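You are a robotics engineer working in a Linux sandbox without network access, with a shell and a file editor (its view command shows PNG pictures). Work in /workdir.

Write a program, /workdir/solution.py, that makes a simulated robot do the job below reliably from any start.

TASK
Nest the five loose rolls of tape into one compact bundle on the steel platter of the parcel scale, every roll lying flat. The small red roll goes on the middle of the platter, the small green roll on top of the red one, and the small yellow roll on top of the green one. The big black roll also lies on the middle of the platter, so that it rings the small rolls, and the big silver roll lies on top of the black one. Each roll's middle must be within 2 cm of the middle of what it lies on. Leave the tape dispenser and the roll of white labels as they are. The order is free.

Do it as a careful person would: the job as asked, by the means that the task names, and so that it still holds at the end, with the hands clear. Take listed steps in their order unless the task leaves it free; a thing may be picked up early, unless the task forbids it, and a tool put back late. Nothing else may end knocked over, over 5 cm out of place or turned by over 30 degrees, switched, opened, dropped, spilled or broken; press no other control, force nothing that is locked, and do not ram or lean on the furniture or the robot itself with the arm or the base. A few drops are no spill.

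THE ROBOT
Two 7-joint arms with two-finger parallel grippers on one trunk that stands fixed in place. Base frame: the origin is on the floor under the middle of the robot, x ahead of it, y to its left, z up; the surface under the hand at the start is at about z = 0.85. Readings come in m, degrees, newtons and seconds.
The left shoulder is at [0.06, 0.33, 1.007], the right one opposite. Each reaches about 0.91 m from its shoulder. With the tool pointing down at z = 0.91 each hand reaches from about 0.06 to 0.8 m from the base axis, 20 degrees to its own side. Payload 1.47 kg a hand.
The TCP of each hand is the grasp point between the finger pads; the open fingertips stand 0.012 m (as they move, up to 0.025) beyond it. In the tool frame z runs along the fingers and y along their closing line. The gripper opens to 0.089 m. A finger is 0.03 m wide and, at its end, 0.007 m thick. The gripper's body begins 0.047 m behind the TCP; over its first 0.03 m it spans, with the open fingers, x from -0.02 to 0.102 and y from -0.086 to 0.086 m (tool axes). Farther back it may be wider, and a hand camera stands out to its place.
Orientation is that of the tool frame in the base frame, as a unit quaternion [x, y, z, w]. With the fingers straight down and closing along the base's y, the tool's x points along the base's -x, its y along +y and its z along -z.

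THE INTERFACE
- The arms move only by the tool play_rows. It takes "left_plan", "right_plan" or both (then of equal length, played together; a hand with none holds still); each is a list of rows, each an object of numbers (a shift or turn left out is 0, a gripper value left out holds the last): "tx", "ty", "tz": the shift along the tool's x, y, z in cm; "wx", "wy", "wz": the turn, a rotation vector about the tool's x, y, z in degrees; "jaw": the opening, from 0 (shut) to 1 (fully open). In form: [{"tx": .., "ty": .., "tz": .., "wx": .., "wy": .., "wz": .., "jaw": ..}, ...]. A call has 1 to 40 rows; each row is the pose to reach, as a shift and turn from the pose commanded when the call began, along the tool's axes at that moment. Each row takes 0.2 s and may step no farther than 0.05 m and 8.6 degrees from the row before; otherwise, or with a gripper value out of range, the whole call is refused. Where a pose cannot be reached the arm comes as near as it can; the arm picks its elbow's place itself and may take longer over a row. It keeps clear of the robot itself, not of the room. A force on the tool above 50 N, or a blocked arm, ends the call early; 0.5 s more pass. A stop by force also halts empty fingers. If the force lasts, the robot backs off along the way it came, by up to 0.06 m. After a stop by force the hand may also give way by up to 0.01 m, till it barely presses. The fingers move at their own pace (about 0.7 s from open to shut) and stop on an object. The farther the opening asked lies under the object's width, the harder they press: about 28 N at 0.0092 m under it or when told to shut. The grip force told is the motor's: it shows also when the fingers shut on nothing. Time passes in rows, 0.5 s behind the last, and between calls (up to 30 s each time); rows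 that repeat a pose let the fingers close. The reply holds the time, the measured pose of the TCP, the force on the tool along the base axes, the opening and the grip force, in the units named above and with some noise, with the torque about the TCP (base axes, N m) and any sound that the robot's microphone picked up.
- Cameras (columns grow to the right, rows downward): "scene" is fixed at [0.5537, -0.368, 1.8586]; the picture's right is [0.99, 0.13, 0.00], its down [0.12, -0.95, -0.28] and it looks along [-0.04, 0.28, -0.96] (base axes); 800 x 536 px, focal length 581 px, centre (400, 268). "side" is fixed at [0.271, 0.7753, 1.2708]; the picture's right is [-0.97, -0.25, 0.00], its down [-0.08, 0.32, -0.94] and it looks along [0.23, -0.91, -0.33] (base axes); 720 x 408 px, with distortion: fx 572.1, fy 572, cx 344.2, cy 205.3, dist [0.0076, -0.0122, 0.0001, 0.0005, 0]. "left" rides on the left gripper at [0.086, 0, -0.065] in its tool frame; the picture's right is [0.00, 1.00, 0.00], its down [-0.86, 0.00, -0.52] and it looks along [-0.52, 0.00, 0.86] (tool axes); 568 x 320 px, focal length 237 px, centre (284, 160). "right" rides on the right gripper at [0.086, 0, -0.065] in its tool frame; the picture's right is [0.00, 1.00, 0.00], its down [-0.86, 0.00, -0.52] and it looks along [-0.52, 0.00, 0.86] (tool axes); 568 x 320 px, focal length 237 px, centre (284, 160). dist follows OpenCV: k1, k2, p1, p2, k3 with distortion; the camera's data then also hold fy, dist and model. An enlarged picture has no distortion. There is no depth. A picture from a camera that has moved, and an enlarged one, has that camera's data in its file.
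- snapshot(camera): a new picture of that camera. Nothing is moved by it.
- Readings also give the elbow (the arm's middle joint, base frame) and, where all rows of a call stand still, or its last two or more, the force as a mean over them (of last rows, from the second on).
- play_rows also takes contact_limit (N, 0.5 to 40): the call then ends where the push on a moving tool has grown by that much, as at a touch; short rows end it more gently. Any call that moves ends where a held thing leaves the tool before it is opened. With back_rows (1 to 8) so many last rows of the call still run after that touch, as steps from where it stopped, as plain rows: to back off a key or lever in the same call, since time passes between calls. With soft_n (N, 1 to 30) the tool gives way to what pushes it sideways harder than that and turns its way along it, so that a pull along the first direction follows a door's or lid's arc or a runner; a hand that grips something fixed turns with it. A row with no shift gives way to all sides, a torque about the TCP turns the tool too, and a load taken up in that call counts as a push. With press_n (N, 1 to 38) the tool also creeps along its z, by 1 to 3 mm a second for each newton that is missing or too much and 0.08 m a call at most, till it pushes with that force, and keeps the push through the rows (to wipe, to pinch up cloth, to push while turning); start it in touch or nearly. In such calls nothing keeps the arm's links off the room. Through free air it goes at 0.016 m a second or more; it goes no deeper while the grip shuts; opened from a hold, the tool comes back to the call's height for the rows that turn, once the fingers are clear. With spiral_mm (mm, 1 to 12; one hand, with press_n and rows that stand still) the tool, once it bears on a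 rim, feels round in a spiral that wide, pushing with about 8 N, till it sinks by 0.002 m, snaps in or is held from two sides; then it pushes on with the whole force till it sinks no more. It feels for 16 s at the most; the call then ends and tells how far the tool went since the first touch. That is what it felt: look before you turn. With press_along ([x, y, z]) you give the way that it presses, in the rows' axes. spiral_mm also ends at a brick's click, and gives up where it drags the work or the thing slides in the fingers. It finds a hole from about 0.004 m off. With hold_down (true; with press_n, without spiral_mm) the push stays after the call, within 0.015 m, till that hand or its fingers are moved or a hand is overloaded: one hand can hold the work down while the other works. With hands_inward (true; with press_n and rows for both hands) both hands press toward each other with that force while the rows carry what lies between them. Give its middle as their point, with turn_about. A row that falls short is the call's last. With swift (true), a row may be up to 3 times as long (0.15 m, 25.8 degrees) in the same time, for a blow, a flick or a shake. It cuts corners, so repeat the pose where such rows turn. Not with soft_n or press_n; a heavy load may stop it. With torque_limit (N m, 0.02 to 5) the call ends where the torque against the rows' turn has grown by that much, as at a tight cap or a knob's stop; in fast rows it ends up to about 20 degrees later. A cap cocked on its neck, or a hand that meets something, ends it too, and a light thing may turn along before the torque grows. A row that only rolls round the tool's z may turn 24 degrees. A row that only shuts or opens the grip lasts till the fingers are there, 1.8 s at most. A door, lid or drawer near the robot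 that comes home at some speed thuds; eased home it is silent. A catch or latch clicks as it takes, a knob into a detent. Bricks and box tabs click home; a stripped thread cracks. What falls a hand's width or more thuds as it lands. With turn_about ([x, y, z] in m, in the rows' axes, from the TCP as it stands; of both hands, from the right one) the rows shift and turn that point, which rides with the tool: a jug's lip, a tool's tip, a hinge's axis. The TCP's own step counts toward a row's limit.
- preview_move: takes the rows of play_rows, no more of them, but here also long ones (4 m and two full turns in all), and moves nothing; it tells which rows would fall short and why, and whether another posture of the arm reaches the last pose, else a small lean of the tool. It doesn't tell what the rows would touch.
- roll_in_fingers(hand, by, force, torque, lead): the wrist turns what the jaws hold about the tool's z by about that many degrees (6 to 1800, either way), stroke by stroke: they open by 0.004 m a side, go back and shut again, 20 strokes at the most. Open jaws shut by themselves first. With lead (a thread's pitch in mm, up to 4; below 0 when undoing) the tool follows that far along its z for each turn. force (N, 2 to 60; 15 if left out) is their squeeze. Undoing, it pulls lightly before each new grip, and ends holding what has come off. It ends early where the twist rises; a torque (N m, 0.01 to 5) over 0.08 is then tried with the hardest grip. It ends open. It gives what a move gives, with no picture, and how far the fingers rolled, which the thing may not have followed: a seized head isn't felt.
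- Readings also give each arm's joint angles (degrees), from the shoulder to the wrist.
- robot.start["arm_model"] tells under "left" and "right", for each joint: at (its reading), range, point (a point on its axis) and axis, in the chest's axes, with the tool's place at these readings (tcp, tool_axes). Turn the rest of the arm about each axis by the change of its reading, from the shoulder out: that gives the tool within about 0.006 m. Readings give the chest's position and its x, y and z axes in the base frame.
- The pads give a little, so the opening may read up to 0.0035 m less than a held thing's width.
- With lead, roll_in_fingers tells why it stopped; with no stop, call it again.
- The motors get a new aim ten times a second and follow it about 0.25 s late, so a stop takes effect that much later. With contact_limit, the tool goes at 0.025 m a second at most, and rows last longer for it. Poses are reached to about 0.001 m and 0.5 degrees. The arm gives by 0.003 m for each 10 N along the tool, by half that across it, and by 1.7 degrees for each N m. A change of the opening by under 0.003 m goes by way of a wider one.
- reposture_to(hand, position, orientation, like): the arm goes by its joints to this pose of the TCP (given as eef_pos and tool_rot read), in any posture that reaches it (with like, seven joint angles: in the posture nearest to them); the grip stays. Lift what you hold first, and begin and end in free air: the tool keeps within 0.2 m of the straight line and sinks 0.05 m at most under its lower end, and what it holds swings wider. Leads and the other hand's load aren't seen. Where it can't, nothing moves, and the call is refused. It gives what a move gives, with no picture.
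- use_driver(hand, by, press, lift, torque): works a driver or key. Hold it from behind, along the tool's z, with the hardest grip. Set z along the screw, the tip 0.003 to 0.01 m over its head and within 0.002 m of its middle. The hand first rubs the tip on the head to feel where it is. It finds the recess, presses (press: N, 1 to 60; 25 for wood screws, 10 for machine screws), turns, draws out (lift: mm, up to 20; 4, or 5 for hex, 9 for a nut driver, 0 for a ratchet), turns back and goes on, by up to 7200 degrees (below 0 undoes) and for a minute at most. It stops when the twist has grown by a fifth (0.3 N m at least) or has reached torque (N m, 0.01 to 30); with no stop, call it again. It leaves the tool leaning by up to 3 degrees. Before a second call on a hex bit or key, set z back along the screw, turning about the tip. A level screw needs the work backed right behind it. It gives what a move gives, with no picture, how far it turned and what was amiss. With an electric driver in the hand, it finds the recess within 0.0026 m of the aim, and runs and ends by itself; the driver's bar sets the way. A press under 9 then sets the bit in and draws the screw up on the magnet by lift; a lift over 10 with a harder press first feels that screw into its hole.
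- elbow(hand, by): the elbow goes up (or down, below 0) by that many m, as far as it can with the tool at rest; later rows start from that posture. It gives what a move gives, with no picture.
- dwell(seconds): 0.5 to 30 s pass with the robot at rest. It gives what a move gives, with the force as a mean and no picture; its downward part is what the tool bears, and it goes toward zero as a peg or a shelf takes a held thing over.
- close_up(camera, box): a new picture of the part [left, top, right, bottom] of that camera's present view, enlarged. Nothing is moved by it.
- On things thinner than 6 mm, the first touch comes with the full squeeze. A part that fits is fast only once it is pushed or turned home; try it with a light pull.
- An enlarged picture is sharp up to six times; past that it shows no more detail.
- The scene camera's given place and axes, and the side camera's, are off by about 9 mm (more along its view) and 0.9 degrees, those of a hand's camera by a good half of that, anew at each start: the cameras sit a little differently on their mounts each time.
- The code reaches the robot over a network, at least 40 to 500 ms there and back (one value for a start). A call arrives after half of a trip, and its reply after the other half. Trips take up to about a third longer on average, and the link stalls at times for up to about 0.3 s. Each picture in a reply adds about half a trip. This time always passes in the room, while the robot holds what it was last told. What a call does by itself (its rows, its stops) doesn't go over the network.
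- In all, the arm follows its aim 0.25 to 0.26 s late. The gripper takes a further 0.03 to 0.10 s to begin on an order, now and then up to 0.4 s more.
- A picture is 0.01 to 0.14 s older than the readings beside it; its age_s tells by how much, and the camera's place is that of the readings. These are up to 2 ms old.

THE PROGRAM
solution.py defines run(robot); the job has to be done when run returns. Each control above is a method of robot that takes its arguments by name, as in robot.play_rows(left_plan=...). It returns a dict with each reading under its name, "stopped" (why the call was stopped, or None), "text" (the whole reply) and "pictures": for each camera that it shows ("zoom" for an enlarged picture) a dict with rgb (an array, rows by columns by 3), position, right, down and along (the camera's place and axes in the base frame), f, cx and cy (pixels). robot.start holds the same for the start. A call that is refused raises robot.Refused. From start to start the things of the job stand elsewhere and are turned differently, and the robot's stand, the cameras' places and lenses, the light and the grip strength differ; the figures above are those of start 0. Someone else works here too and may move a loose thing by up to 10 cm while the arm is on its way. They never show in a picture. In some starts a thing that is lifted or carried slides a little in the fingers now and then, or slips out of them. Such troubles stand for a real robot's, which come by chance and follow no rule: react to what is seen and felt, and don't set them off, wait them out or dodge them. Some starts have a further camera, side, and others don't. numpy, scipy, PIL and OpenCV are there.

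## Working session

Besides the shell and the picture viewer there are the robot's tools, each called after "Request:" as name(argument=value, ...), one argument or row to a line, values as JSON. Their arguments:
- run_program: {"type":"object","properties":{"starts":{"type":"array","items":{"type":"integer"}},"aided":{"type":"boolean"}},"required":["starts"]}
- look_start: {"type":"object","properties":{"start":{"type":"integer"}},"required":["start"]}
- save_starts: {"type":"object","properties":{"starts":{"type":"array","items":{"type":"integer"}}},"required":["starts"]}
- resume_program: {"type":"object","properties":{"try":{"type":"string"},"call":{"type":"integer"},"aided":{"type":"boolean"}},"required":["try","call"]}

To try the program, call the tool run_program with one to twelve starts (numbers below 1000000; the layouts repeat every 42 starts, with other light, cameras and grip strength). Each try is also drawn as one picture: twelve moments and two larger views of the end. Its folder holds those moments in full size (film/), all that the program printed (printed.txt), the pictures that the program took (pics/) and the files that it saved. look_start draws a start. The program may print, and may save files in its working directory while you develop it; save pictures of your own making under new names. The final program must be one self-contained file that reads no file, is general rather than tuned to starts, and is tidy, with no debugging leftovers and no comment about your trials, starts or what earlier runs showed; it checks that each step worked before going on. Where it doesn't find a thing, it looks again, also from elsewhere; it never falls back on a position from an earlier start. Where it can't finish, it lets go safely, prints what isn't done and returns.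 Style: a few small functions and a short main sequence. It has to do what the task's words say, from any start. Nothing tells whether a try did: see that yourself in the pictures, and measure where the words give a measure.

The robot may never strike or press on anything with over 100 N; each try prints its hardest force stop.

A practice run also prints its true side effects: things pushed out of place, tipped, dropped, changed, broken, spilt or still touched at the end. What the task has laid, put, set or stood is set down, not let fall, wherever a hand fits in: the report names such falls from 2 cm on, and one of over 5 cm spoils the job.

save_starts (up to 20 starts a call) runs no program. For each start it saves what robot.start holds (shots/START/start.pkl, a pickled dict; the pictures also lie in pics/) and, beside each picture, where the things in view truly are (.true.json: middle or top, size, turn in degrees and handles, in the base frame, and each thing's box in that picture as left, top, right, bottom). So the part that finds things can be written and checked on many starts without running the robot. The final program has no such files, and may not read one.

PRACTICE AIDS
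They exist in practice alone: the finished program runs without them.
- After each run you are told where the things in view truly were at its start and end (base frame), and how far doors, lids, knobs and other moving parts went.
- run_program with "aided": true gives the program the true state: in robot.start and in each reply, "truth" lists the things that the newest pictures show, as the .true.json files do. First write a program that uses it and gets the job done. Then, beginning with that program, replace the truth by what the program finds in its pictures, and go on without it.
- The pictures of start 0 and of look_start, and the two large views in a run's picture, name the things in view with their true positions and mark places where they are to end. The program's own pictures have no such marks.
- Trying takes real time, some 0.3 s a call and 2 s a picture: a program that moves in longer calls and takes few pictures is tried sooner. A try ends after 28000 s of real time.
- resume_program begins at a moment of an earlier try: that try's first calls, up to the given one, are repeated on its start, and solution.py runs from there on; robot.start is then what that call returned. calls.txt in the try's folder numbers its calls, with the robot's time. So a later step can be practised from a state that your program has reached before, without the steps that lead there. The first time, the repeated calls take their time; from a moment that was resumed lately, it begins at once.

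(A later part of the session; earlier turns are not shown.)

```bash
cd /workdir && cat build.sh && wc -l dev/p*.py && cat dev/p1_vision.py
```

```text
#!/bin/bash
cd /workdir
cat dev/p1_vision.py dev/p2_motion.py dev/p3_job.py > dev/sol.py
if [ "$1" = final ]; then cp dev/sol.py solution.py; else cat dev/sol.py dev/names.py dev/rec.py > solution.py; fi
if [ "$1" = inject ]; then echo "_SEED = ${2:-0}" >> solution.py; cat dev/inject.py >> solution.py; fi
python3 -c "import solution" && wc -l solution.py
  315 dev/p1_vision.py
  306 dev/p2_motion.py
  395 dev/p3_job.py
 1016 total
"""Nests five rolls of tape on the platter of the parcel scale.

The order is red, green, black, yellow, silver: the black roll is pinched by the top of its
wall and lowered while the stack is still lower than it, and the yellow roll, which stands
out of the black one, can then be lowered by its top. So the fingers go down with every roll.
The right hand builds the bundle; a roll that it cannot take well is first brought nearer.
"""
from collections import namedtuple
from itertools import product, takewhile

import cv2
import numpy as np
from scipy import ndimage
from scipy.optimize import least_squares
from scipy.spatial import cKDTree
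from scipy.spatial.transform import Rotation

UP = np.array([0.0, 0.0, 1.0])
BENCH_Z = 0.85
PLATTER_Z = BENCH_Z + 0.058
PLATTER_HALF = 0.148

# Radii of the tape, of the cardboard core and of the hole, and the height of a roll.
Size = namedtuple("Size", "radius core hole height")
SMALL = Size(0.031, 0.0204, 0.0172, 0.019)
BIG = Size(0.0575, 0.0408, 0.0378, 0.048)

# base: the roll that it is to lie on. seat: the height of its underside there.
# slack: how far it may lie off the middle of its base, so that the later rolls still fit.
Kind = namedtuple("Kind", "size base seat slack")
ROLLS = {
    "red": Kind(SMALL, None, PLATTER_Z, 0.009),
    "green": Kind(SMALL, "red", PLATTER_Z + SMALL.height, 0.006),
    "black": Kind(BIG, None, PLATTER_Z, 0.016),
    "yellow": Kind(SMALL, "green", PLATTER_Z + 2 * SMALL.height, 0.016),
    "silver": Kind(BIG, "black", PLATTER_Z + BIG.height, 0.016),
}
ORDER = list(ROLLS)

# Colours are given as log(R/G), log(B/G), log(G). low, high: bounds of the tape's colour against
# the bench. tint: its colour against its core. contrast: a mix of R, G and B that is high on the tape.
Look = namedtuple("Look", "low high tint contrast")
LOOKS = {
    "red": Look((0.28, -0.35, -3), (3, 0.7, 0.3), (0.75, 0.19, -0.8), (1, -1, 0)),
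    "green": Look((-3, -1.5, -2), (-0.23, 0.1, 0.3), (-0.57, -0.2, -0.25), (-1, 1, 0)),
    "black": Look((-0.22, 0.08, -1.75), (0.04, 0.5, -0.55), (-0.11, 0.21, -0.76), (-0.3, -0.3, 0)),
    "yellow": Look((-0.2, -3, -1.2), (0.22, -0.3, 0.6), (0.05, -0.72, 0.17), (0, 1, -1)),
    "silver": Look((-0.22, 0.1, -0.55), (0.02, 0.4, 0.5), (-0.11, 0.21, 0.17), (-1, 0, 1)),
}
SHADE = np.array([0, 0, 0.7])

# A roll by the middle of its upper face and the direction of its axis.
Roll = namedtuple("Roll", "name top axis")


class Trouble(Exception):
    """A step did not go as planned."""


# ---------------------------------------------------------------- geometry

def unit(vectors):
    return vectors / np.linalg.norm(vectors, axis=-1, keepdims=True)


def swing(start, end):
    """The shortest turn that takes one direction into another."""
    return Rotation.from_quat([*np.cross(start, end), 1 + np.dot(start, end)])


def about(axis, degrees):
    return Rotation.from_rotvec(np.multiply.outer(degrees, axis), degrees=True)


def about_z(degrees):
    return about(UP, degrees)


def tilt_of(axis):
    return np.degrees(np.arccos(np.clip(axis[2], -1, 1)))


def apart(a, b):
    """The level distance between two points."""
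    return np.hypot(a[0] - b[0], a[1] - b[1])


def underside(roll):
    """The height of a roll's lowest point."""
    size = ROLLS[roll.name].size
    return roll.top[2] - size.height * max(roll.axis[2], 0) - size.radius * np.hypot(*roll.axis[:2])


def other_face(roll):
    return Roll(roll.name, roll.top - roll.axis * ROLLS[roll.name].size.height, -roll.axis)


def circle(count):
    angles = np.arange(count) * 2 * np.pi / count
    return np.stack([np.cos(angles), np.sin(angles), 0 * angles], -1)


def square(count):
    """Points on the left, near and right side of a square of half-width 1, and their outward normals."""
    normals = np.repeat(circle(4)[1:], count, axis=0)
    return normals + np.cross(UP, normals) * np.tile(np.linspace(-0.92, 0.92, count), 3)[:, None], normals


def grid(*axes):
    return np.stack(np.meshgrid(*axes, indexing="ij"), -1).reshape(-1, len(axes))


def around(point, reach, step):
    return point + grid(*[np.arange(-(r // s), r // s + 1) * s for r, s in zip(reach, step)])


# ---------------------------------------------------------------- seeing

class View:
    """A picture with its camera's place. Colours count relative to that of the wooden bench."""

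    def __init__(self, picture, bench=None, mount=np.zeros(6)):
        self.picture = picture
        self.correct(mount)
        rgb = cv2.GaussianBlur(picture["rgb"].astype(np.float32), (0, 0), 0.6) + 4
        self.bench = self.bench_colour(rgb) if bench is None else bench
        self.rgb = rgb / self.bench
        red, green, blue = np.log(self.rgb).transpose(2, 0, 1)
        self.colour = np.stack([red - green, blue - green, green], -1)
        self.greyness = blue - red

    def bench_colour(self, rgb):
        points = grid(np.arange(0.4, 0.95, 0.01), np.arange(-0.55, 0.65, 0.01), [BENCH_Z])
        red, green, blue = samples = self.read(rgb, points).T
        wood = (red > 1.12 * blue) & (green > 70)
        return np.median(samples[:, wood], axis=1) if wood.sum() > 50 else np.array([204.0, 184.0, 146.0])

    def correct(self, mount):
        """Allows for the camera's shift and turn on its mount."""
        axes = np.array([self.picture[key] for key in ("right", "down", "along")])
        self.position = self.picture["position"] + mount[:3] @ axes
        self.axes = Rotation.from_rotvec(mount[3:]).as_matrix() @ axes

    def project(self, points):
        local = (points - self.position) @ self.axes.T
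        middle = np.array([self.picture["cx"], self.picture["cy"]]) - 0.5
        return middle + self.picture["f"] * local[..., :2] / np.maximum(local[..., 2:], 0.01)

    def read(self, image, points):
        """The image's values at these points in space; zero outside of the picture."""
        column, row = np.moveaxis(np.rint(self.project(points)).astype(int), -1, 0)
        height, width = image.shape[:2]
        values = image[row % height, column % width]
        values[(row < 0) | (row >= height) | (column < 0) | (column >= width)] = 0
        return values

    def share(self, mask, places, offsets):
        """For each place, the share of the offsets from it that fall into the mask."""
        return np.mean([self.read(mask, places + offset) for offset in offsets], axis=0)

    def mask(self, low, high):
        return ((self.colour > low) & (self.colour < high)).all(-1)

    def wood(self):
        return self.mask((-0.07, -0.2, -0.7), (0.1, 0.1, 0.5))

    def edges(self, image, points, normals, axis, reach):
        """Finds where the image falls most steeply along each normal, within reach of its point.

        Returns a function that tells by how many pixels moved points miss the edges found."""
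        start = self.project(points)
        along = unit(self.project(points + 1e-4 * np.cross(axis, normals)) - start)
        across = along[:, ::-1] * [1, -1]
        span = ((self.project(points + reach * normals) - start) * across).sum(-1)
        across = across * np.sign(span)[:, None]
        span = np.clip(abs(span), 2, 80)[:, None]
        steps = np.arange(-span.max(), span.max(), 0.25)
        pixels = start[:, None] + np.array([[steps - 0.7], [steps + 0.7]])[..., None] * across[:, None]
        behind, ahead = ndimage.map_coordinates(image, [pixels[..., 1], pixels[..., 0]], order=1, cval=np.nan)
        fall = np.nan_to_num(behind - ahead) * (abs(steps) < span)
        peak, strength = steps[fall.argmax(1)][:, None], fall.max(1, keepdims=True)
        weights = np.maximum(fall - 0.6 * strength, 1e-9) * (abs(steps - peak) < 2)
        found = start + across * (weights @ steps / weights.sum(1))[:, None]
        clear = ((abs(peak) < span - 0.3) & (strength > max(0.015, 0.3 * np.percentile(strength, 75))))[:, 0]
        return lambda moved: ((self.project(moved) - found) * across).sum(-1)[clear]


def solve(misses, start, spreads):
    """The robust least-squares fit of some values, each held loosely at its start."""
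    def residuals(steps):
        return np.concatenate([misses(start + steps * spreads), 0.3 * steps])
    return start + spreads * least_squares(residuals, 0 * start, loss="soft_l1", f_scale=0.3).x


def spot_roll(view, tape, name, tops, axis):
    """Of the given places, the one that looks most like this roll's face, and how much so (up to 1)."""
    size = ROLLS[name].size
    rays, width = swing(UP, axis).apply(circle(20)), size.radius - size.core
    tops = tops[view.share(tape, tops, (size.core + 0.5 * width) * rays[::4]) > 0.3]
    tops = tops[view.share(tape, tops, size.hole * rays[::4]) < 0.7]
    if not len(tops):
        return None, 0
    weights = {size.core + 0.25 * width: 0.5, size.core + 0.75 * width: 0.5,
               size.hole + 0.001: -0.35, 0.7 * size.hole: -0.35, size.radius + 0.35 * width: -0.4}
    scores = sum(weight * view.share(tape, tops, radius * rays) for radius, weight in weights.items())
    return Roll(name, tops[scores.argmax()], axis), scores.max()


def has_its_colour(view, roll):
    """Compares the tape with the core beside it, which gets the same light."""
    size, rays = ROLLS[roll.name].size, swing(UP, roll.axis).apply(circle(36))
    tape, core = (view.read(view.colour, roll.top + rays * (size.core + edge) / 2) for edge in (size.radius, size.hole))
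    tint, expected = tape - core, unit(np.array(LOOKS[roll.name].tint))
    return np.mean(tint @ expected > 0.8 * np.linalg.norm(tint, axis=1) + 0.01) > 0.3


def fit_roll(view, roll):
    """Fits the three circles of a roll's face to the picture. Returns the roll and the share of them seen."""
    size = ROLLS[roll.name].size
    tape = view.rgb @ np.array(LOOKS[roll.name].contrast, np.float32)
    circles = ((tape, size.radius, 1), (tape, size.core, -1), (view.rgb[..., 1], size.hole, -1))
    base = swing(UP, roll.axis)
    tilt_spread = 0.05 if roll.axis @ unit(view.position - roll.top) < 0.985 else 1e-4  # face-on, a tilt does not show

    def frame(values):
        turn = base * Rotation.from_rotvec([*values[3:], 0])
        return values[:3], turn.apply(circle(72)), turn.apply(UP)

    def misses(values):
        top, rays, _ = frame(values)
        return np.concatenate([miss(top + radius * rays) for miss, (_, radius, _) in zip(found, circles)])

    values = np.array([*roll.top, 0, 0])
    for reach in (0.005, 0.0035, 0.002, 0.0015):
        top, rays, axis = frame(values)
        found = [view.edges(image, top + radius * rays, side * rays, axis, reach) for image, radius, side in circles]
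        values = solve(misses, values, np.array([0.01, 0.01, 0.01, tilt_spread, tilt_spread]))
    top, _, axis = frame(values)
    roll = Roll(roll.name, top, axis)
    return roll, has_its_colour(view, roll) * (abs(misses(values)) < 0.7).sum() / (3 * 72)


def find_roll(view, name, tops, axes=(UP,)):
    """The roll, if the picture shows it, lit or in shade, near one of the places and lying one of the given ways."""
    size = ROLLS[name].size
    rays = swing(UP, unit(view.position - tops.mean(0))).apply(circle(8))
    for shade in (0, SHADE):
        tape = view.mask(np.subtract(LOOKS[name].low, shade), np.subtract(LOOKS[name].high, shade))
        mixed = tops[abs(view.share(tape, tops, np.vstack([(size.radius + size.core) / 2 * rays, size.hole * rays])) - 0.5) < 0.4]
        guesses = [spot_roll(view, tape, name, mixed, axis) for axis in axes]
        fits = [fit_roll(view, roll) for roll, score in guesses if score > 0.3]
        roll, seen = max(fits, key=lambda fit: fit[1], default=(None, 0))
        if seen > 0.42:
            return roll


def find_near(view, roll, reach):
    """The roll, if the picture shows it within reach (x, y, z) of where it is expected."""
    found = find_roll(view, roll.name, around(roll.top, reach, (0.004, 0.004, 0.009)), [roll.axis])
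    if not found:
        found, seen = fit_roll(view, roll)
        return found if seen > 0.5 else None
    return found


def find_any_way(view, name, middle, reach):
    """The roll within reach (x, y, z) of a point, lying flat or else leaning or standing."""
    size = ROLLS[name].size
    step = (size.radius - size.core) / 2
    tops = around(middle, reach, (step, step, 0.08 * np.linalg.norm(view.position - middle)))
    leaning = [about_z(turn).apply([np.sin(tilt), 0, np.cos(tilt)])
               for tilt in np.radians([22, 45, 68, 90]) for turn in range(0, 360, 30)]
    facing = [axis for axis in leaning if axis @ unit(view.position - middle) > 0.1]
    return find_roll(view, name, tops) or find_roll(view, name, tops, facing)


def at_height(view, roll, z):
    """The roll moved along the line of sight until its face is at this height."""
    ray = roll.top - view.position
    return roll._replace(top=view.position + ray * (z - view.position[2]) / ray[2])


def platter_points(place, points):
    return about_z(np.degrees(place[2])).apply(points) + [place[0], place[1], PLATTER_Z]


def spot_platter(view, middles):
    """The place (x, y, turn) that looks most like a grey square amid wood, and how much so (up to 1)."""
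    sides, _ = square(5)
    wood, grey = view.wood(), view.greyness > 0.16
    middles = middles[view.share(grey, middles, 0.1 * circle(6)) > 0.5]
    best = (None, 0)
    for turn in (-16, -8, 0, 8, 16) if len(middles) else ():
        scores = sum(view.share(mask, middles, about_z(turn).apply(sides) * (PLATTER_HALF + out)) / 4
                     for mask, out in ((grey, -0.06), (grey, -0.008), (wood, 0.012), (wood, 0.035)))
        if scores.max() > best[1]:
            best = (np.array([*middles[scores.argmax(), :2], np.radians(turn)]), scores.max())
    return best


def fit_platter(views, place):
    """Fits the platter's place and the camera's error on its mount to pictures taken from several sides."""
    sides, normals = square(40)

    def misses(values):
        for view in views:
            view.correct(values[3:])
        return np.concatenate([miss(platter_points(values, PLATTER_HALF * sides)) for miss in found])

    values = np.array([*place, *np.zeros(6)])
    for reach in (0.05, 0.02, 0.008, 0.003, 0.002):
        points, outward = platter_points(values, PLATTER_HALF * sides), about_z(np.degrees(values[2])).apply(normals)
        found = [view.edges(view.greyness, points, outward, UP, reach) for view in views]
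        values = solve(misses, values, np.array([0.03, 0.03, 0.1, 0.004, 0.004, 0.008, 0.007, 0.007, 0.007]))
    return values[:3], values[3:], (abs(misses(values)) < 0.7).sum() / (len(sides) * len(views))
```

```bash
cd /workdir && cat dev/p2_motion.py
```

```text
# ---------------------------------------------------------------- the hands

FULL_OPENING = 0.089
FINGER_WIDTH = 0.03
ARM_LENGTHS = (0.298, 0.351)
FINGERS_DOWN = about([1, 0, 0], 180)
YAWS = np.arange(-180.0, 180.0, 10.0)

# A pose of the tool. The rotation may be a stack of rotations, with as many positions.
Pose = namedtuple("Pose", "position rotation")


def tool(yaw, lean=0.0):
    """Fingers down and the camera toward yaw, then the fingertips swung toward yaw by lean."""
    return about_z(yaw) * about([0, -1, 0], lean) * FINGERS_DOWN


def fingertip(opening):
    """How far the fingertips, which move on an arc, stand beyond the TCP."""
    return np.sqrt(0.055 ** 2 - (opening / 2 - 0.009) ** 2) - 0.03


def shifted(pose, shift):
    return Pose(pose.position + shift, pose.rotation)


def coordinates(pose):
    """A pose as position, lean and yaw. Straight lines in these keep the last joint off its stop."""
    lean = swing(-UP, pose.rotation.apply(UP))
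    x_axis = (lean.inv() * pose.rotation).apply([1, 0, 0])
    return np.array([*pose.position, *lean.as_rotvec()[:2], np.arctan2(x_axis[1], x_axis[0])])


def poses_at(rows):
    return Pose(rows[:, :3], Rotation.from_rotvec(rows[:, 3:] * [1, 1, 0]) * tool(np.degrees(rows[:, 5])))


def spaced(knots, step=0.045):
    """Coordinates a row apart, on straight lines from the first knot through the others."""
    legs = np.diff(knots, axis=0)
    lengths = np.maximum(np.linalg.norm(legs[:, :3], axis=1) / step, np.linalg.norm(legs[:, 3:], axis=1) / 0.13)
    marks = np.concatenate([[0], np.cumsum(np.ceil(lengths - 1e-6))])
    return np.array([np.interp(np.arange(max(marks[-1], 1) + 1), marks, column) for column in np.transpose(knots)]).T


def gripper_balls(opening):
    """Balls (x, y, z, radius) in the tool frame that fill the gripper and its camera."""
    half, tip = opening / 2, fingertip(opening)
    finger = [(x, half + 0.0035, tip - 0.004, 0.004) for x in (-0.011, 0, 0.011)]
    finger += [(x, half + 0.0065, tip - back, 0.007) for x in (-0.008, 0.008) for back in (0.019, 0.035)]
    finger += [(0, half + 0.015, tip - 0.052, 0.014), (0, half + 0.032, tip - 0.07, 0.014)]
    body = [(0, 0.03, -0.062, 0.023), (0, 0.018, -0.1, 0.035)]
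    middle = [(0, 0, -0.062, 0.023), (0, 0, -0.15, 0.045), (0, 0, -0.2, 0.045), (0, 0, -0.25, 0.045),
              (-0.042, 0, -0.098, 0.023), (0.055, 0, -0.108, 0.01), (0.09, 0, -0.083, 0.022)]
    side = np.array(finger + body)
    return np.vstack([side, side * [1, -1, 1, 1], middle])


class Hand:
    """One arm with its gripper and camera."""

    def __init__(self, robot, side):
        self.robot, self.side = robot, side
        self.sign = 1 if side == "left" else -1
        self.shoulder = np.array([0.06, 0.33 * self.sign, 1.007])
        self.rest = Pose(np.array([0.24, 0.5 * self.sign, 1.1]), tool(0))
        self.bench = View(robot.start["pictures"][side]).bench
        self.mount = np.zeros(6)
        self.held = None
        self.note(robot.start)

    def note(self, reply):
        self.pose = Pose(np.array(reply[self.side + "_eef_pos"]), Rotation.from_quat(reply[self.side + "_tool_rot"]))
        self.opening = reply[self.side + "_width"]

    def command(self, control, **arguments):
        """Calls a control of the robot, watches over the held roll, and tells whether the call was stopped."""
        try:
            reply = control(**arguments)
        except self.robot.Refused as refusal:
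            raise Trouble(f"refused: {refusal}")
        self.note(reply)
        if self.held and (self.opening < 0.012 or "left the tool" in (reply["stopped"] or "")):
            name, self.held = self.held.name, None
            raise Trouble(f"the {name} roll left the fingers")
        return bool(reply["stopped"])

    def play(self, rows, **options):
        return self.command(self.robot.play_rows, **{self.side + "_plan": rows}, **options)

    def follow(self, knots, opening=None, **options):
        """Moves through the given coordinates and tells whether it was stopped on the way."""
        route = poses_at(spaced([coordinates(self.pose), *knots])[1:])
        for first in range(0, len(route.position), 20):
            back = self.pose.rotation.inv()
            shifts = back.apply(route.position[first:first + 20] - self.pose.position) * 100
            turns = (back * route.rotation[first:first + 20]).as_rotvec(degrees=True)
            rows = [dict(zip(("tx", "ty", "tz", "wx", "wy", "wz"), map(float, row))) for row in np.hstack([shifts, turns])]
            if opening is not None:
                rows[0]["jaw"] = opening / FULL_OPENING
            if self.play(rows, **options):
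                return True
        return False

    def sweep(self, knots, opening=None):
        """Moves through free air."""
        if self.follow(knots, opening):
            raise Trouble(f"the {self.side} hand was stopped on its way")
        goal = poses_at(knots[-1:])
        if np.linalg.norm(self.pose.position - goal.position) > 0.015 or (self.pose.rotation.inv() * goal.rotation).magnitude() > 0.15:
            raise Trouble(f"the {self.side} hand fell short")

    def move(self, pose):
        self.sweep(self.within_reach(spaced([coordinates(self.pose), coordinates(pose)])[1:]))

    def feel(self, pose, force=4.0):
        """Moves slowly and tells whether something was touched."""
        return self.follow([coordinates(pose)], contact_limit=force)

    def grip(self, opening):
        self.play([{"jaw": min(opening / FULL_OPENING, 1.0)}])

    def unwind(self):
        """Goes to the rest pose with the elbow up and the wrist in the middle of its range."""
        self.command(self.robot.reposture_to, hand=self.side, position=self.rest.position.tolist(),
                     orientation=self.rest.rotation.as_quat().tolist(), like=[0, 0, 0, 90, 0, 90, 0])

    def look(self):
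        return View(self.robot.snapshot(camera=self.side)["pictures"][self.side], self.bench, self.mount)

    def hold(self, roll):
        back = self.pose.rotation.inv()
        self.held = Roll(roll.name, back.apply(roll.top - self.pose.position), back.apply(roll.axis))

    def carried(self):
        """The held roll in the base frame."""
        turn = self.pose.rotation
        return Roll(self.held.name, self.pose.position + turn.apply(self.held.top), turn.apply(self.held.axis))

    def lowest_tip(self, pose):
        """The height of the lowest corner of the fingertips."""
        corners = grid([-FINGER_WIDTH / 2, FINGER_WIDTH / 2], [-self.opening / 2, self.opening / 2], [fingertip(self.opening)])
        return (pose.position + pose.rotation.apply(corners))[:, 2].min()

    def wrists(self, poses):
        """For a stack of poses: the wrist joint as seen from the shoulder, and whether the hand is twisted too far."""
        axes = poses.rotation.as_matrix()
        along = axes[:, :, 2]
        last = poses.position - 0.247 * along - self.shoulder
        outward = unit(last - along * (last * along).sum(1, keepdims=True))
        twist = np.degrees(np.arccos(np.clip((outward * axes[:, :, 0]).sum(1), -1, 1)))
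        return last - 0.076 * outward, twist > np.where(along[:, 2] < -0.94, 125, 50)

    def spare(self, poses):
        """For a stack of poses: how much farther the arm could stretch; below zero where it does not get there."""
        wrists, twisted = self.wrists(poses)
        span = np.linalg.norm(wrists, axis=1)
        return np.where(twisted | (span < 0.18), -1, sum(ARM_LENGTHS) - span)

    def within_reach(self, rows):
        """The coordinates, drawn level toward the shoulder where the arm is too short for them."""
        wrists, _ = self.wrists(poses_at(rows))
        level = np.linalg.norm(wrists[:, :2], axis=1)
        excess = np.maximum(level - np.sqrt((sum(ARM_LENGTHS) - 0.003) ** 2 - wrists[:, 2] ** 2), 0)
        return rows - np.pad(wrists[:, :2] * (excess / level)[:, None], [(0, 0), (0, 4)])

    def balls(self, poses, opening, but=()):
        """For a stack of poses: middles and radii of balls that fill the gripper, the forearm and the held roll."""
        local = gripper_balls(opening)
        if self.held and self.held.name not in but:
            size = ROLLS[self.held.name].size
            rim = swing(-UP, self.held.axis).apply(circle(12) * size.radius + UP * size.height) + self.held.top
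            local = np.vstack([local, np.c_[rim, np.zeros(12)]])
        middles = poses.position[:, None] + np.einsum("nij,kj->nki", poses.rotation.as_matrix(), local[:, :3])
        wrists, _ = self.wrists(poses)
        span = np.linalg.norm(wrists, axis=1, keepdims=True)
        inward = -wrists / span
        upper, fore = ARM_LENGTHS
        cosine = np.clip((fore ** 2 + span ** 2 - upper ** 2) / (2 * fore * span), -1, 1)
        to_elbow = cosine * inward + np.sqrt(1 - cosine ** 2) * unit(UP - inward * inward[:, 2:])
        forearm = self.shoulder + wrists[:, None] + to_elbow[:, None] * np.array([0, 0.08, 0.16])[:, None]
        return np.hstack([middles, forearm]), np.concatenate([local[:, 3], [0.06] * 3])


# ---------------------------------------------------------------- the workplace

# The scale and the shelf over it as boxes (lower and upper corner), from the middle of the platter.
FIXTURES = np.array([
    [(-0.156, -0.156, -0.1), (0.165, 0.156, -0.018)],
    [(-0.15, -0.15, -0.1), (0.15, 0.15, 0.0)],
    [(-0.016, -0.178, -0.1), (0.016, 0.178, -0.046)],
    [(0.148, -0.118, -0.1), (0.23, 0.118, 0.22)],
    [(0.2, -2.0, 0.48), (0.8, 2.0, 0.6)],
])
CLUTTER_Z = BENCH_Z + 0.075
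MARGIN = 0.025
NOWHERE = np.array([9.0, 9.0, 0.0])


def outside(excess):
    """The signed distance from a solid, given by how much a point exceeds each of its bounds."""
    return np.linalg.norm(np.maximum(excess, 0), axis=-1) + np.minimum(excess.max(-1), 0)


def gap_to_roll(points, roll):
    size = ROLLS[roll.name].size
    offsets = points - (roll.top - roll.axis * size.height / 2)
    height = offsets @ roll.axis
    radius = np.linalg.norm(offsets - height[..., None] * roll.axis, axis=-1)
    wall = abs(radius - (size.radius + size.hole) / 2) - (size.radius - size.hole) / 2
    return outside(np.stack([wall, abs(height) - size.height / 2], -1))


def nearness(gaps):
    """A cost that grows as the gaps along the last axis fall below the margin."""
    return ((np.maximum(MARGIN - gaps, 0) / MARGIN) ** 2).sum(-1)


class Cell:
    """What is known of the workplace."""

    def __init__(self, robot):
        self.robot = robot
        self.left, self.right = self.hands = Hand(robot, "left"), Hand(robot, "right")
        self.platter = NOWHERE
        self.scene_shift = np.zeros(3)
        self.rolls = {}
        self.missed = []
        self.clutter = cKDTree([NOWHERE[:2]])
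        self.bare = np.zeros((0, 4))

    @property
    def middle(self):
        return platter_points(self.platter, np.zeros(3))

    @property
    def placed(self):
        """The rolls that make up the bundle so far."""
        return list(takewhile(self.in_place, ORDER))

    def in_place(self, name):
        """Whether a roll lies flat at its own height of the bundle, near the middle of its base."""
        kind = ROLLS[name]
        roll, base = self.rolls.get(name), self.rolls.get(kind.base)
        return (roll and tilt_of(roll.axis) < 1 and abs(underside(roll) - kind.seat) < 0.001
                and apart(roll.top, base.top if base else self.middle) < kind.slack)

    def on_platter(self, points):
        return about_z(-np.degrees(self.platter[2])).apply((points - self.middle).reshape(-1, 3)).reshape(points.shape)

    def over_platter(self, point):
        return abs(self.on_platter(point)[:2]).max() < PLATTER_HALF

    def gaps(self, points, but=()):
        """How far points are from the scale, the shelf and the rolls."""
        local = self.on_platter(points)
        gaps = [outside(np.maximum(low - local, local - high)) for low, high in FIXTURES]
        return np.min(gaps + [gap_to_roll(points, roll) for roll in self.rolls.values() if roll.name not in but], axis=0)

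    def clutter_gaps(self, points):
        """How far points are from the other things on the bench, whose shapes are known only roughly."""
        level = self.clutter.query(points[..., :2], distance_upper_bound=0.1)[0]
        return outside(np.stack([np.minimum(level, 0.1) - 0.007, points[..., 2] - CLUTTER_Z], -1))

    def best_pose(self, hand, poses, opening, rise, but=(), extra=0.0):
        """The cost and the best of a stack of poses, to be come at from a rise. The cost is infinite if none will do."""
        costs = extra + 0.15 * (hand.pose.rotation.inv() * poses.rotation).magnitude()
        for stage in (poses, shifted(poses, rise)):
            middles, radii = hand.balls(stage, opening, but)
            gaps, spare = self.gaps(middles, but) - radii, hand.spare(stage)
            costs = costs + nearness(np.minimum(gaps, self.clutter_gaps(middles) - radii)) + 50 * np.maximum(0.025 - spare, 0)
            costs[(np.minimum(gaps, middles[..., 2] - radii - BENCH_Z).min(1) < -0.003) | (spare < 0.003)] = np.inf
        return costs.min(), Pose(poses.position[costs.argmin()], poses.rotation[costs.argmin()])

    def crowding(self, hand, rows, opening, lifts):
        """For each lift and each row of coordinates: how near the hand is to anything."""
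        middles, radii = hand.balls(poses_at(rows), opening)
        middles = middles + np.multiply.outer(lifts, UP)[:, None, None]
        return nearness(np.min([self.gaps(middles), self.clutter_gaps(middles), middles[..., 2] - BENCH_Z], axis=0) - radii)

    def way(self, hand, goal, opening, pull):
        """The cost and the coordinates of a way that clears everything; a held roll stays low, so it has no far to fall."""
        ends = np.array([coordinates(hand.pose), coordinates(goal)])
        pulled = ends - pull * np.eye(6)[0] * (ends[:, :1] > 0.5)
        rows = spaced([ends[0], *pulled, ends[1]], 0.03)
        if hand.held:
            rows[1:-1, 2] = ends[:, 2].min()
        rows, lifts = hand.within_reach(rows), np.arange(0, 0.17, 0.01)
        needed = rows[:, 2] + lifts[(self.crowding(hand, rows, opening, lifts) + 4 * lifts[:, None]).argmin(0)]
        distance = abs(np.subtract.outer(range(len(rows)), range(len(rows))))
        rows[:, 2] = (needed - 0.03 * np.maximum(distance - 1, 0)).max(1)
        rows = hand.within_reach(rows)
        return self.crowding(hand, rows, opening, [0]).sum() + 10 * pull, np.vstack([rows, hand.within_reach(ends[1:])])

    def travel(self, hand, goal, opening=None):
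        """Takes a hand to a pose, with the other hand out of its way."""
        if goal is not hand.rest:
            self.park(self.left if hand is self.right else self.right)
        ways = [self.way(hand, goal, max(hand.opening, opening or 0), pull) for pull in (0, 0.08, 0.16)]
        hand.sweep(min(ways, key=lambda way: way[0])[1], opening)

    def park(self, hand):
        if np.linalg.norm(hand.pose.position - hand.rest.position) > 0.03:
            self.travel(hand, hand.rest)
```

```bash
cd /workdir && cat dev/p3_job.py
```

```text
# ---------------------------------------------------------------- finding things

def fixed_view(cell, camera):
    picture = cell.robot.snapshot(camera=camera)["pictures"][camera]
    return View(dict(picture, position=picture["position"] + (cell.scene_shift if camera == "scene" else 0)))


def wide_views(cell):
    """Yields views of the bench: the scene camera's first, then others from elsewhere."""
    for hand in cell.hands:
        cell.park(hand)
    for camera in ("scene", "side"):
        if camera in cell.robot.start["pictures"]:
            yield fixed_view(cell, camera)
    for hand in (cell.right, cell.left):
        for x, y, yaw, lean in ((0.42, 0.3, 0, 20), (0.45, 0.3, -40, 45), (0.45, 0.3, 40, 45), (0.5, 0.05, -60, 10)):
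            cell.travel(hand, Pose(np.array([x, y * hand.sign, 1.17]), tool(yaw * hand.sign, lean)), FULL_OPENING)
            yield hand.look()


def platter_views(cell, middle):
    """Yields the right camera's views of the platter from three sides."""
    pitch = about([0, -1, 0], 14)
    for offset, yaw in (([-0.02, -0.04, 0.21], -70), ([-0.02, 0.04, 0.21], 70), ([-0.05, 0.0, 0.21], 0)):
        cell.travel(cell.right, Pose(middle + pitch.apply(offset), pitch * tool(yaw)), FULL_OPENING)
        yield cell.right.look()


def measure_platter(cell):
    """Finds the platter, then measures it, and with it the right camera's mount, from near by."""
    middles = grid(np.arange(0.3, 0.95, 0.01), np.arange(-0.6, 0.6, 0.01), [PLATTER_Z])
    for view in wide_views(cell):
        rough, score = spot_platter(view, middles)
        if score > 0.65:
            place, mount, seen = fit_platter(list(platter_views(cell, platter_points(rough, np.zeros(3)))), rough)
            if seen > 0.3 and np.linalg.norm(mount[:3]) < 0.025:
                cell.platter, cell.right.mount = place, mount
                cell.scene_shift = np.array([*(place - rough)[:2], 0]) * (view.position[2] > 1.5)
                return
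    raise Trouble("the platter was not found")


def settle(cell, view, roll):
    """The roll made flat, and put on the platter, its seat or the bench, where the view shows it about so."""
    if not roll:
        return None
    kind, distance = ROLLS[roll.name], np.linalg.norm(roll.top - view.position)
    if kind.size.radius * np.hypot(*roll.axis[:2]) < 0.001 + 0.01 * distance:
        roll = roll._replace(axis=UP)
    for level, slack in ((PLATTER_Z, 0.02), (kind.seat, 0.02), (BENCH_Z, 0.08)):
        resting = at_height(view, roll, roll.top[2] + level - underside(roll))
        if cell.over_platter(resting.top) == (level > BENCH_Z) and abs(underside(roll) - level) < max(slack * distance, 0.005):
            return resting
    return roll


def spot_on_bench(cell, view, name):
    """The roll, if a view from afar shows it lying about flat on the bench."""
    tops = grid(np.arange(0.12, 1.12, 0.005), np.arange(-0.65, 0.8, 0.005), [BENCH_Z + ROLLS[name].size.height])
    roll = settle(cell, view, find_roll(view, name, tops))
    return roll if roll and not cell.over_platter(roll.top) else None


def search(cell, name):
    """Looks for a roll, however it lies, from one place after another."""
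    for view in wide_views(cell):
        roll = (spot_on_bench(cell, view, name)
                or settle(cell, view, find_any_way(view, name, np.array([0.62, 0.05, BENCH_Z + 0.06]), (0.48, 0.72, 0.05))))
        if roll:
            return roll
    raise Trouble(f"the {name} roll was not found")


def map_bench(cell, view):
    """Notes where the bench is not seen to be free, and how much free room lies around each point of it."""
    step = 0.01
    xs, ys = np.arange(0.1, 1.2, step), np.arange(-0.7, 0.95, step)
    points = grid(xs, ys, [BENCH_Z]).reshape(len(xs), len(ys), 3)
    wood = ndimage.binary_opening(view.read(view.wood(), points), iterations=2)
    labels, _ = ndimage.label(wood)
    outline = cv2.convexHull(np.argwhere(labels == np.bincount(labels[wood], minlength=1).argmax())[:, ::-1].astype(np.int32))
    bench = cv2.fillConvexPoly(np.zeros(wood.shape, np.uint8), outline, 1) > 0
    rays = (view.position - points) / (view.position[2] - BENCH_Z)
    known = np.min([cell.gaps(points + rays * z) for z in (0.01, 0.03, 0.05, 0.12, 0.2, 0.27)], axis=0) < 0.018
    unseen = ~view.read(np.ones(view.greyness.shape, bool), points)
    clutter = ndimage.binary_opening(bench & ~wood & ~known, np.ones((3, 3))) | unseen
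    cell.clutter = cKDTree(points[clutter][:, :2])
    cell.bare = np.c_[points.reshape(-1, 3), ndimage.distance_transform_edt(bench & ~clutter).ravel() * step]


def is_covered(roll, others):
    return any(other and apart(other.top, roll.top) < 0.05 and other.top[2] > roll.top[2] + 0.012 for other in others)


def find_by_platter(cell, view, name, others):
    """The roll, if it is seen on or beside the platter. One that lies under another is taken to lie as before."""
    known = cell.rolls.get(name)
    if known and is_covered(known, others):
        return known
    roll = known and find_near(view, known, (0.012, 0.012, 0))
    return settle(cell, view, roll or find_any_way(view, name, cell.middle + 0.04 * UP, (0.24, 0.24, 0.082)))


def take_stock(cell):
    """Finds out anew where the rolls are and where the bench is free."""
    if cell.platter is NOWHERE:
        measure_platter(cell)
    scene, views = next(wide_views(cell)), platter_views(cell, cell.middle)
    found = {name: None if name in cell.placed else spot_on_bench(cell, scene, name) for name in ORDER}
    while not all(found.values()) and (view := next(views, None)):
        for name in sorted(ORDER, key=lambda name: -cell.rolls[name].top[2] if name in cell.rolls else -np.inf):
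            found[name] = found[name] or find_by_platter(cell, view, name, found.values())
    cell.rolls = {name: roll for name, roll in found.items() if roll}
    map_bench(cell, scene)


def see_held(hand, view):
    """Measures how the roll sits in the fingers now."""
    expected = hand.carried()
    roll = find_near(view, expected, (0.018, 0.018, 0.018)) or find_any_way(view, expected.name, expected.top, (0.035,) * 3)
    if not roll:
        raise Trouble(f"the {expected.name} roll is not seen in the fingers")
    hand.hold(roll)


def check_bundle(cell, view):
    """Makes sure that the placed rolls which can be seen have not moved."""
    for known in (cell.rolls[name] for name in cell.placed):
        if not is_covered(known, cell.rolls.values()):
            roll = find_near(view, known, (0.012, 0.012, 0))
            if not roll or apart(roll.top, known.top) > 0.004 or abs(roll.top[2] - known.top[2]) > 0.008:
                raise Trouble(f"the {known.name} roll has moved")


# ---------------------------------------------------------------- handling a roll

# How a hand is to take a roll. A final grasp is one in which the roll goes to the bundle.
Grasp = namedtuple("Grasp", "hand roll pose final")


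def opening_for(name):
    return 0.084 if ROLLS[name].size is SMALL else 0.05


def grasp_poses(roll, depth, leans):
    """Poses that take a small roll across its middle or a big one by its wall, and how far each leans."""
    size = ROLLS[roll.name].size
    lean, yaw, side = grid(leans, YAWS, [0] if size is SMALL else [-1, 1]).T
    behind, ahead = depth * np.tan(np.radians(lean)), FINGER_WIDTH * np.cos(np.radians(lean))
    inner = np.sqrt(np.maximum(size.hole ** 2 - ((behind + ahead) / 2) ** 2, 0))
    width = 2 * size.radius + 0 * lean if size is SMALL else size.radius - inner
    along = np.maximum((behind - ahead) / 2, -0.009 if size is SMALL else -FINGER_WIDTH)
    corner = about_z(yaw).apply(np.c_[along, side * (size.radius + inner) / 2, 0 * lean - depth])
    positions = corner + tool(yaw, lean).apply(np.c_[0 * lean + FINGER_WIDTH / 2, 0 * lean, -fingertip(width)])
    return Pose(roll.top + swing(UP, roll.axis).apply(positions), swing(UP, roll.axis) * tool(yaw, lean)), lean


def plan_grasp(cell, roll, final):
    """The best grasp of a roll, or None. The final grasp is the right hand's, and nearly upright."""
    if final and tilt_of(roll.axis) > 8:
        return None
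    small = ROLLS[roll.name].size is SMALL
    faces = [roll, other_face(roll)] if tilt_of(roll.axis) > 75 else [roll]
    hands = [cell.right] if final else cell.hands
    leans = [12 if small else 0] + ([] if final else [22, 32, 42, 50, 57])
    depths = [0.013 if small or (final and roll.name == "black") else 0.02] + [0.008] * int(apart(roll.top, cell.middle) < 0.08)
    best, least = None, np.inf
    for face, hand, depth in product(faces, hands, depths):
        poses, lean = grasp_poses(face, depth, leans)
        extra = lean / 30 - 200 * depth + sum((missed.inv() * poses.rotation).magnitude() < 0.5 for missed in cell.missed[-3:])
        cost, pose = cell.best_pose(hand, poses, opening_for(roll.name), 0.025 * face.axis, [roll.name], extra)
        if cost < least:
            best, least = Grasp(hand, face, pose, final), cost
    return best


def approach(cell, grasp):
    """Brings the hand over its grasp and looks. Returns the corrected grasp, or None if the roll lies too far off."""
    hand, expected = grasp.hand, grasp.roll
    cell.travel(hand, shifted(grasp.pose, 0.04 * expected.axis + 0.035 * UP), opening_for(expected.name))
    view = hand.look()
    roll = find_near(view, expected, (0.04, 0.04, 0.01))
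    if not roll:
        hand.move(shifted(hand.pose, 0.07 * UP))
        view = hand.look()
        roll = find_any_way(view, expected.name, expected.top + 0.016 * UP, (0.15, 0.15, 0.05))
    if not roll:
        raise Trouble(f"the {expected.name} roll is not where it was")
    roll = cell.rolls[roll.name] = settle(cell, view, roll)
    if np.linalg.norm(roll.top - expected.top) < 0.01 and roll.axis @ expected.axis > 0.995:
        return grasp._replace(roll=roll, pose=shifted(grasp.pose, roll.top - expected.top))


def pick_up(cell, grasp):
    """Feels its way down to the grasp, closes the fingers and lifts. Tells whether the hand has the roll."""
    hand, roll, pose, _ = grasp
    if not any(hand.feel(shifted(pose, rise * roll.axis), 6) for rise in (0.025, 0.005, 0.0)):
        hand.grip(0.0)
        low, high = (0.056, 0.066) if ROLLS[roll.name].size is SMALL else (0.016, 0.034)
        if low < hand.opening < high:
            hand.hold(cell.rolls.pop(roll.name))
            hand.move(shifted(hand.pose, MARGIN * UP))
            see_held(hand, hand.look())
            return True
        hand.grip(opening_for(roll.name))
    cell.missed.append(pose.rotation)
    hand.move(shifted(pose, 0.025 * roll.axis))
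    return False


def holding(hand, spot, turns=0.0):
    """The pose or poses in which the held roll lies level with its underside on the spot, turned by so many degrees."""
    rotations = about_z(turns) * swing(hand.carried().axis, UP) * hand.pose.rotation
    return Pose(spot + UP * ROLLS[hand.held.name].size.height - rotations.apply(hand.held.top), rotations)


def plan_holding(cell, hand, spot, aside=np.zeros(3)):
    """The best pose to have the held roll over the spot, or beside it by a shift in the tool's axes; or None."""
    poses = holding(hand, spot, YAWS)
    cost, pose = cell.best_pose(hand, shifted(poses, poses.rotation.apply(aside) * [1, 1, 0]), hand.opening + 0.014, -0.01 * UP)
    return pose if cost < np.inf else None


def lower(hand, spot, rim):
    """Lowers the held roll past the rim till it rests, or till the fingertips are at the rim. Tells whether it got there."""
    def at(level):
        return holding(hand, np.array([*spot[:2], level]))

    hand.move(at(rim + 0.012))
    see_held(hand, hand.look())
    floor = max(spot[2] - 0.012, spot[2] + rim + 0.001 - hand.lowest_tip(at(spot[2])))
    if not any(hand.feel(at(level)) for level in [rim + 0.005, *np.arange(rim - 0.008, floor + 0.006, -0.014), floor]):
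        return True
    limit = max(floor, spot[2]) + ROLLS[hand.held.name].size.height + (0.0035 if spot[2] > BENCH_Z else 0.012)
    if hand.carried().top[2] > limit:
        see_held(hand, hand.look())
    return hand.carried().top[2] < limit


def let_go(cell, hand):
    """Opens the fingers, rises, and looks at what was set down."""
    roll, hand.held = hand.carried(), None
    cell.rolls[roll.name] = roll
    hand.grip(hand.opening + 0.014)
    hand.move(shifted(hand.pose, 0.03 * UP))
    hand.move(shifted(hand.pose, 0.04 * UP))
    view = hand.look()
    seen = settle(cell, view, find_near(view, roll, (0.02, 0.02, 0.01)))
    if not seen:
        raise Trouble(f"the {roll.name} roll is not where it was set down")
    cell.rolls[roll.name] = seen


def free_spots(cell, roll):
    """Yields places on the bench, roomy and near ones first, from which the right hand can take the roll."""
    size = ROLLS[roll.name].size
    for margin in (0.05, 0.03, 0.015):
        spots = cell.bare[cell.bare[:, 3] > size.radius + margin, :3]
        spots = spots[np.linalg.norm((spots - cell.right.shoulder)[:, :2], axis=1) < 0.72 - margin]
        spots = spots[cell.gaps(spots + 0.01 * UP) > size.radius + margin]
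        for spot in spots[np.argsort(np.linalg.norm(spots - roll.top, axis=1))][:400:10]:
            if plan_grasp(cell, Roll(roll.name, spot + size.height * UP, UP), True):
                yield spot


def set_aside(cell, hand):
    """Sets the held roll down on a free part of the bench."""
    for spot in free_spots(cell, hand.carried()):
        pose = plan_holding(cell, hand, spot + 0.012 * UP)
        if pose:
            cell.travel(hand, shifted(pose, 0.013 * UP))
            if not lower(hand, spot, BENCH_Z):
                raise Trouble(f"something is under the {hand.held.name} roll")
            return let_go(cell, hand)
    raise Trouble(f"there is no free place for the {hand.held.name} roll")


def bring_over(cell, hand, point, aside=np.zeros(3)):
    pose = plan_holding(cell, hand, point + MARGIN * UP, aside)
    if not pose:
        raise Trouble(f"the {hand.held.name} roll cannot be brought to the bundle")
    cell.travel(hand, pose)


def add_to_bundle(cell, hand):
    """Checks the bundle, sets the held roll in its place and checks it there."""
    name = hand.held.name
    tops = np.array([cell.rolls[placed].top for placed in cell.placed[-2:]] or [cell.middle])
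    spot, rim = np.array([*tops.mean(0)[:2], ROLLS[name].seat]), tops[-1, 2]
    over = np.array([*spot[:2], rim])
    if cell.placed:
        small = ROLLS[name].size is SMALL
        bring_over(cell, hand, over, np.array([-0.045, 0, 0] if small else [-0.02, 0.11 * np.sign(hand.held.top[1]), 0]))
        view = hand.look()
        see_held(hand, view)
        check_bundle(cell, view)
    for _ in range(3):
        bring_over(cell, hand, over)
        if lower(hand, spot, rim):
            let_go(cell, hand)
            if name not in cell.placed:
                raise Trouble(f"the {name} roll does not lie right")
            return
        hand.move(shifted(hand.pose, UP * (rim + 0.012 - underside(hand.carried()))))
    if name == "black":
        del cell.rolls["red"]  # it may have shifted unseen under the green roll
    raise Trouble(f"the {name} roll does not go down")


# ---------------------------------------------------------------- the job

def in_the_way(cell, name):
    """The loose rolls that lie on the named one or where the bundle is to be, the highest first."""
    def overlaps(roll, point, radius):
        return apart(roll.top, point) < ROLLS[roll.name].size.radius + radius

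    wanted = cell.rolls.get(name)
    loose = [roll for roll in cell.rolls.values() if roll.name not in (name, *cell.placed)]
    return [roll for roll in sorted(loose, key=lambda roll: -roll.top[2]) if overlaps(roll, cell.middle, BIG.radius + 0.02)
            or wanted and overlaps(roll, wanted.top, ROLLS[name].size.radius - 0.005) and roll.top[2] > wanted.top[2]]


def next_grasp(cell):
    """Chooses what to take: a roll in the way, else the next roll, else a placed roll that hems one of these in."""
    name = ORDER[len(cell.placed)]
    if name not in cell.rolls and not in_the_way(cell, name):
        cell.rolls[name] = search(cell, name)
    choices = ([(roll, False) for roll in in_the_way(cell, name)]
               or [(cell.rolls[name], True), (cell.rolls[name], False)])
    if cell.placed and apart(choices[0][0].top, cell.middle) < 0.12:
        choices.append((cell.rolls[cell.placed[-1]], False))
    for roll, final in choices:
        grasp = plan_grasp(cell, roll, final)
        if grasp:
            return grasp
    raise Trouble(f"no hand can take the {choices[0][0].name} roll")


def build_bundle(cell):
    """Moves rolls until the bundle is complete, or until taking one off the platter calls for a new look."""
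    for _ in range(25):
        grasp = approach(cell, next_grasp(cell))
        if grasp and pick_up(cell, grasp):
            (add_to_bundle if grasp.final else set_aside)(cell, grasp.hand)
            if not grasp.final and cell.over_platter(grasp.roll.top):
                return
        if cell.placed == ORDER:
            return


def put_down_here(hand):
    """Lowers whatever the hand holds until it rests, and lets go of it."""
    hand.held = None
    hand.feel(shifted(hand.pose, UP * (BENCH_Z - hand.lowest_tip(hand.pose))))
    hand.grip(hand.opening + 0.014)


def attempt(step, *arguments):
    """Does a step and tells whether it worked."""
    try:
        step(*arguments)
    except Trouble as trouble:
        print(trouble)
        return False
    return True


def withdraw(cell):
    """Leaves both hands empty and at rest."""
    for hand in cell.hands:
        if hand.held:
            attempt(set_aside, cell, hand)
        if hand.held:
            attempt(put_down_here, hand)
        if not attempt(cell.park, hand):
            attempt(cell.park, hand)
        if hand.pose.position[0] < 0.45 and hand.pose.position[2] > 1.05:
            attempt(hand.unwind)


def run(robot):
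    cell = Cell(robot)
    for hand in cell.hands:
        attempt(hand.unwind)
    for _ in range(16):
        if attempt(take_stock, cell):
            if cell.placed == ORDER:
                break
            attempt(build_bundle, cell)
        withdraw(cell)
    withdraw(cell)
    left = ORDER[len(cell.placed):]
    print("Not done. Not in place: " + ", ".join(left) if left else "All five rolls are nested on the platter.")
```

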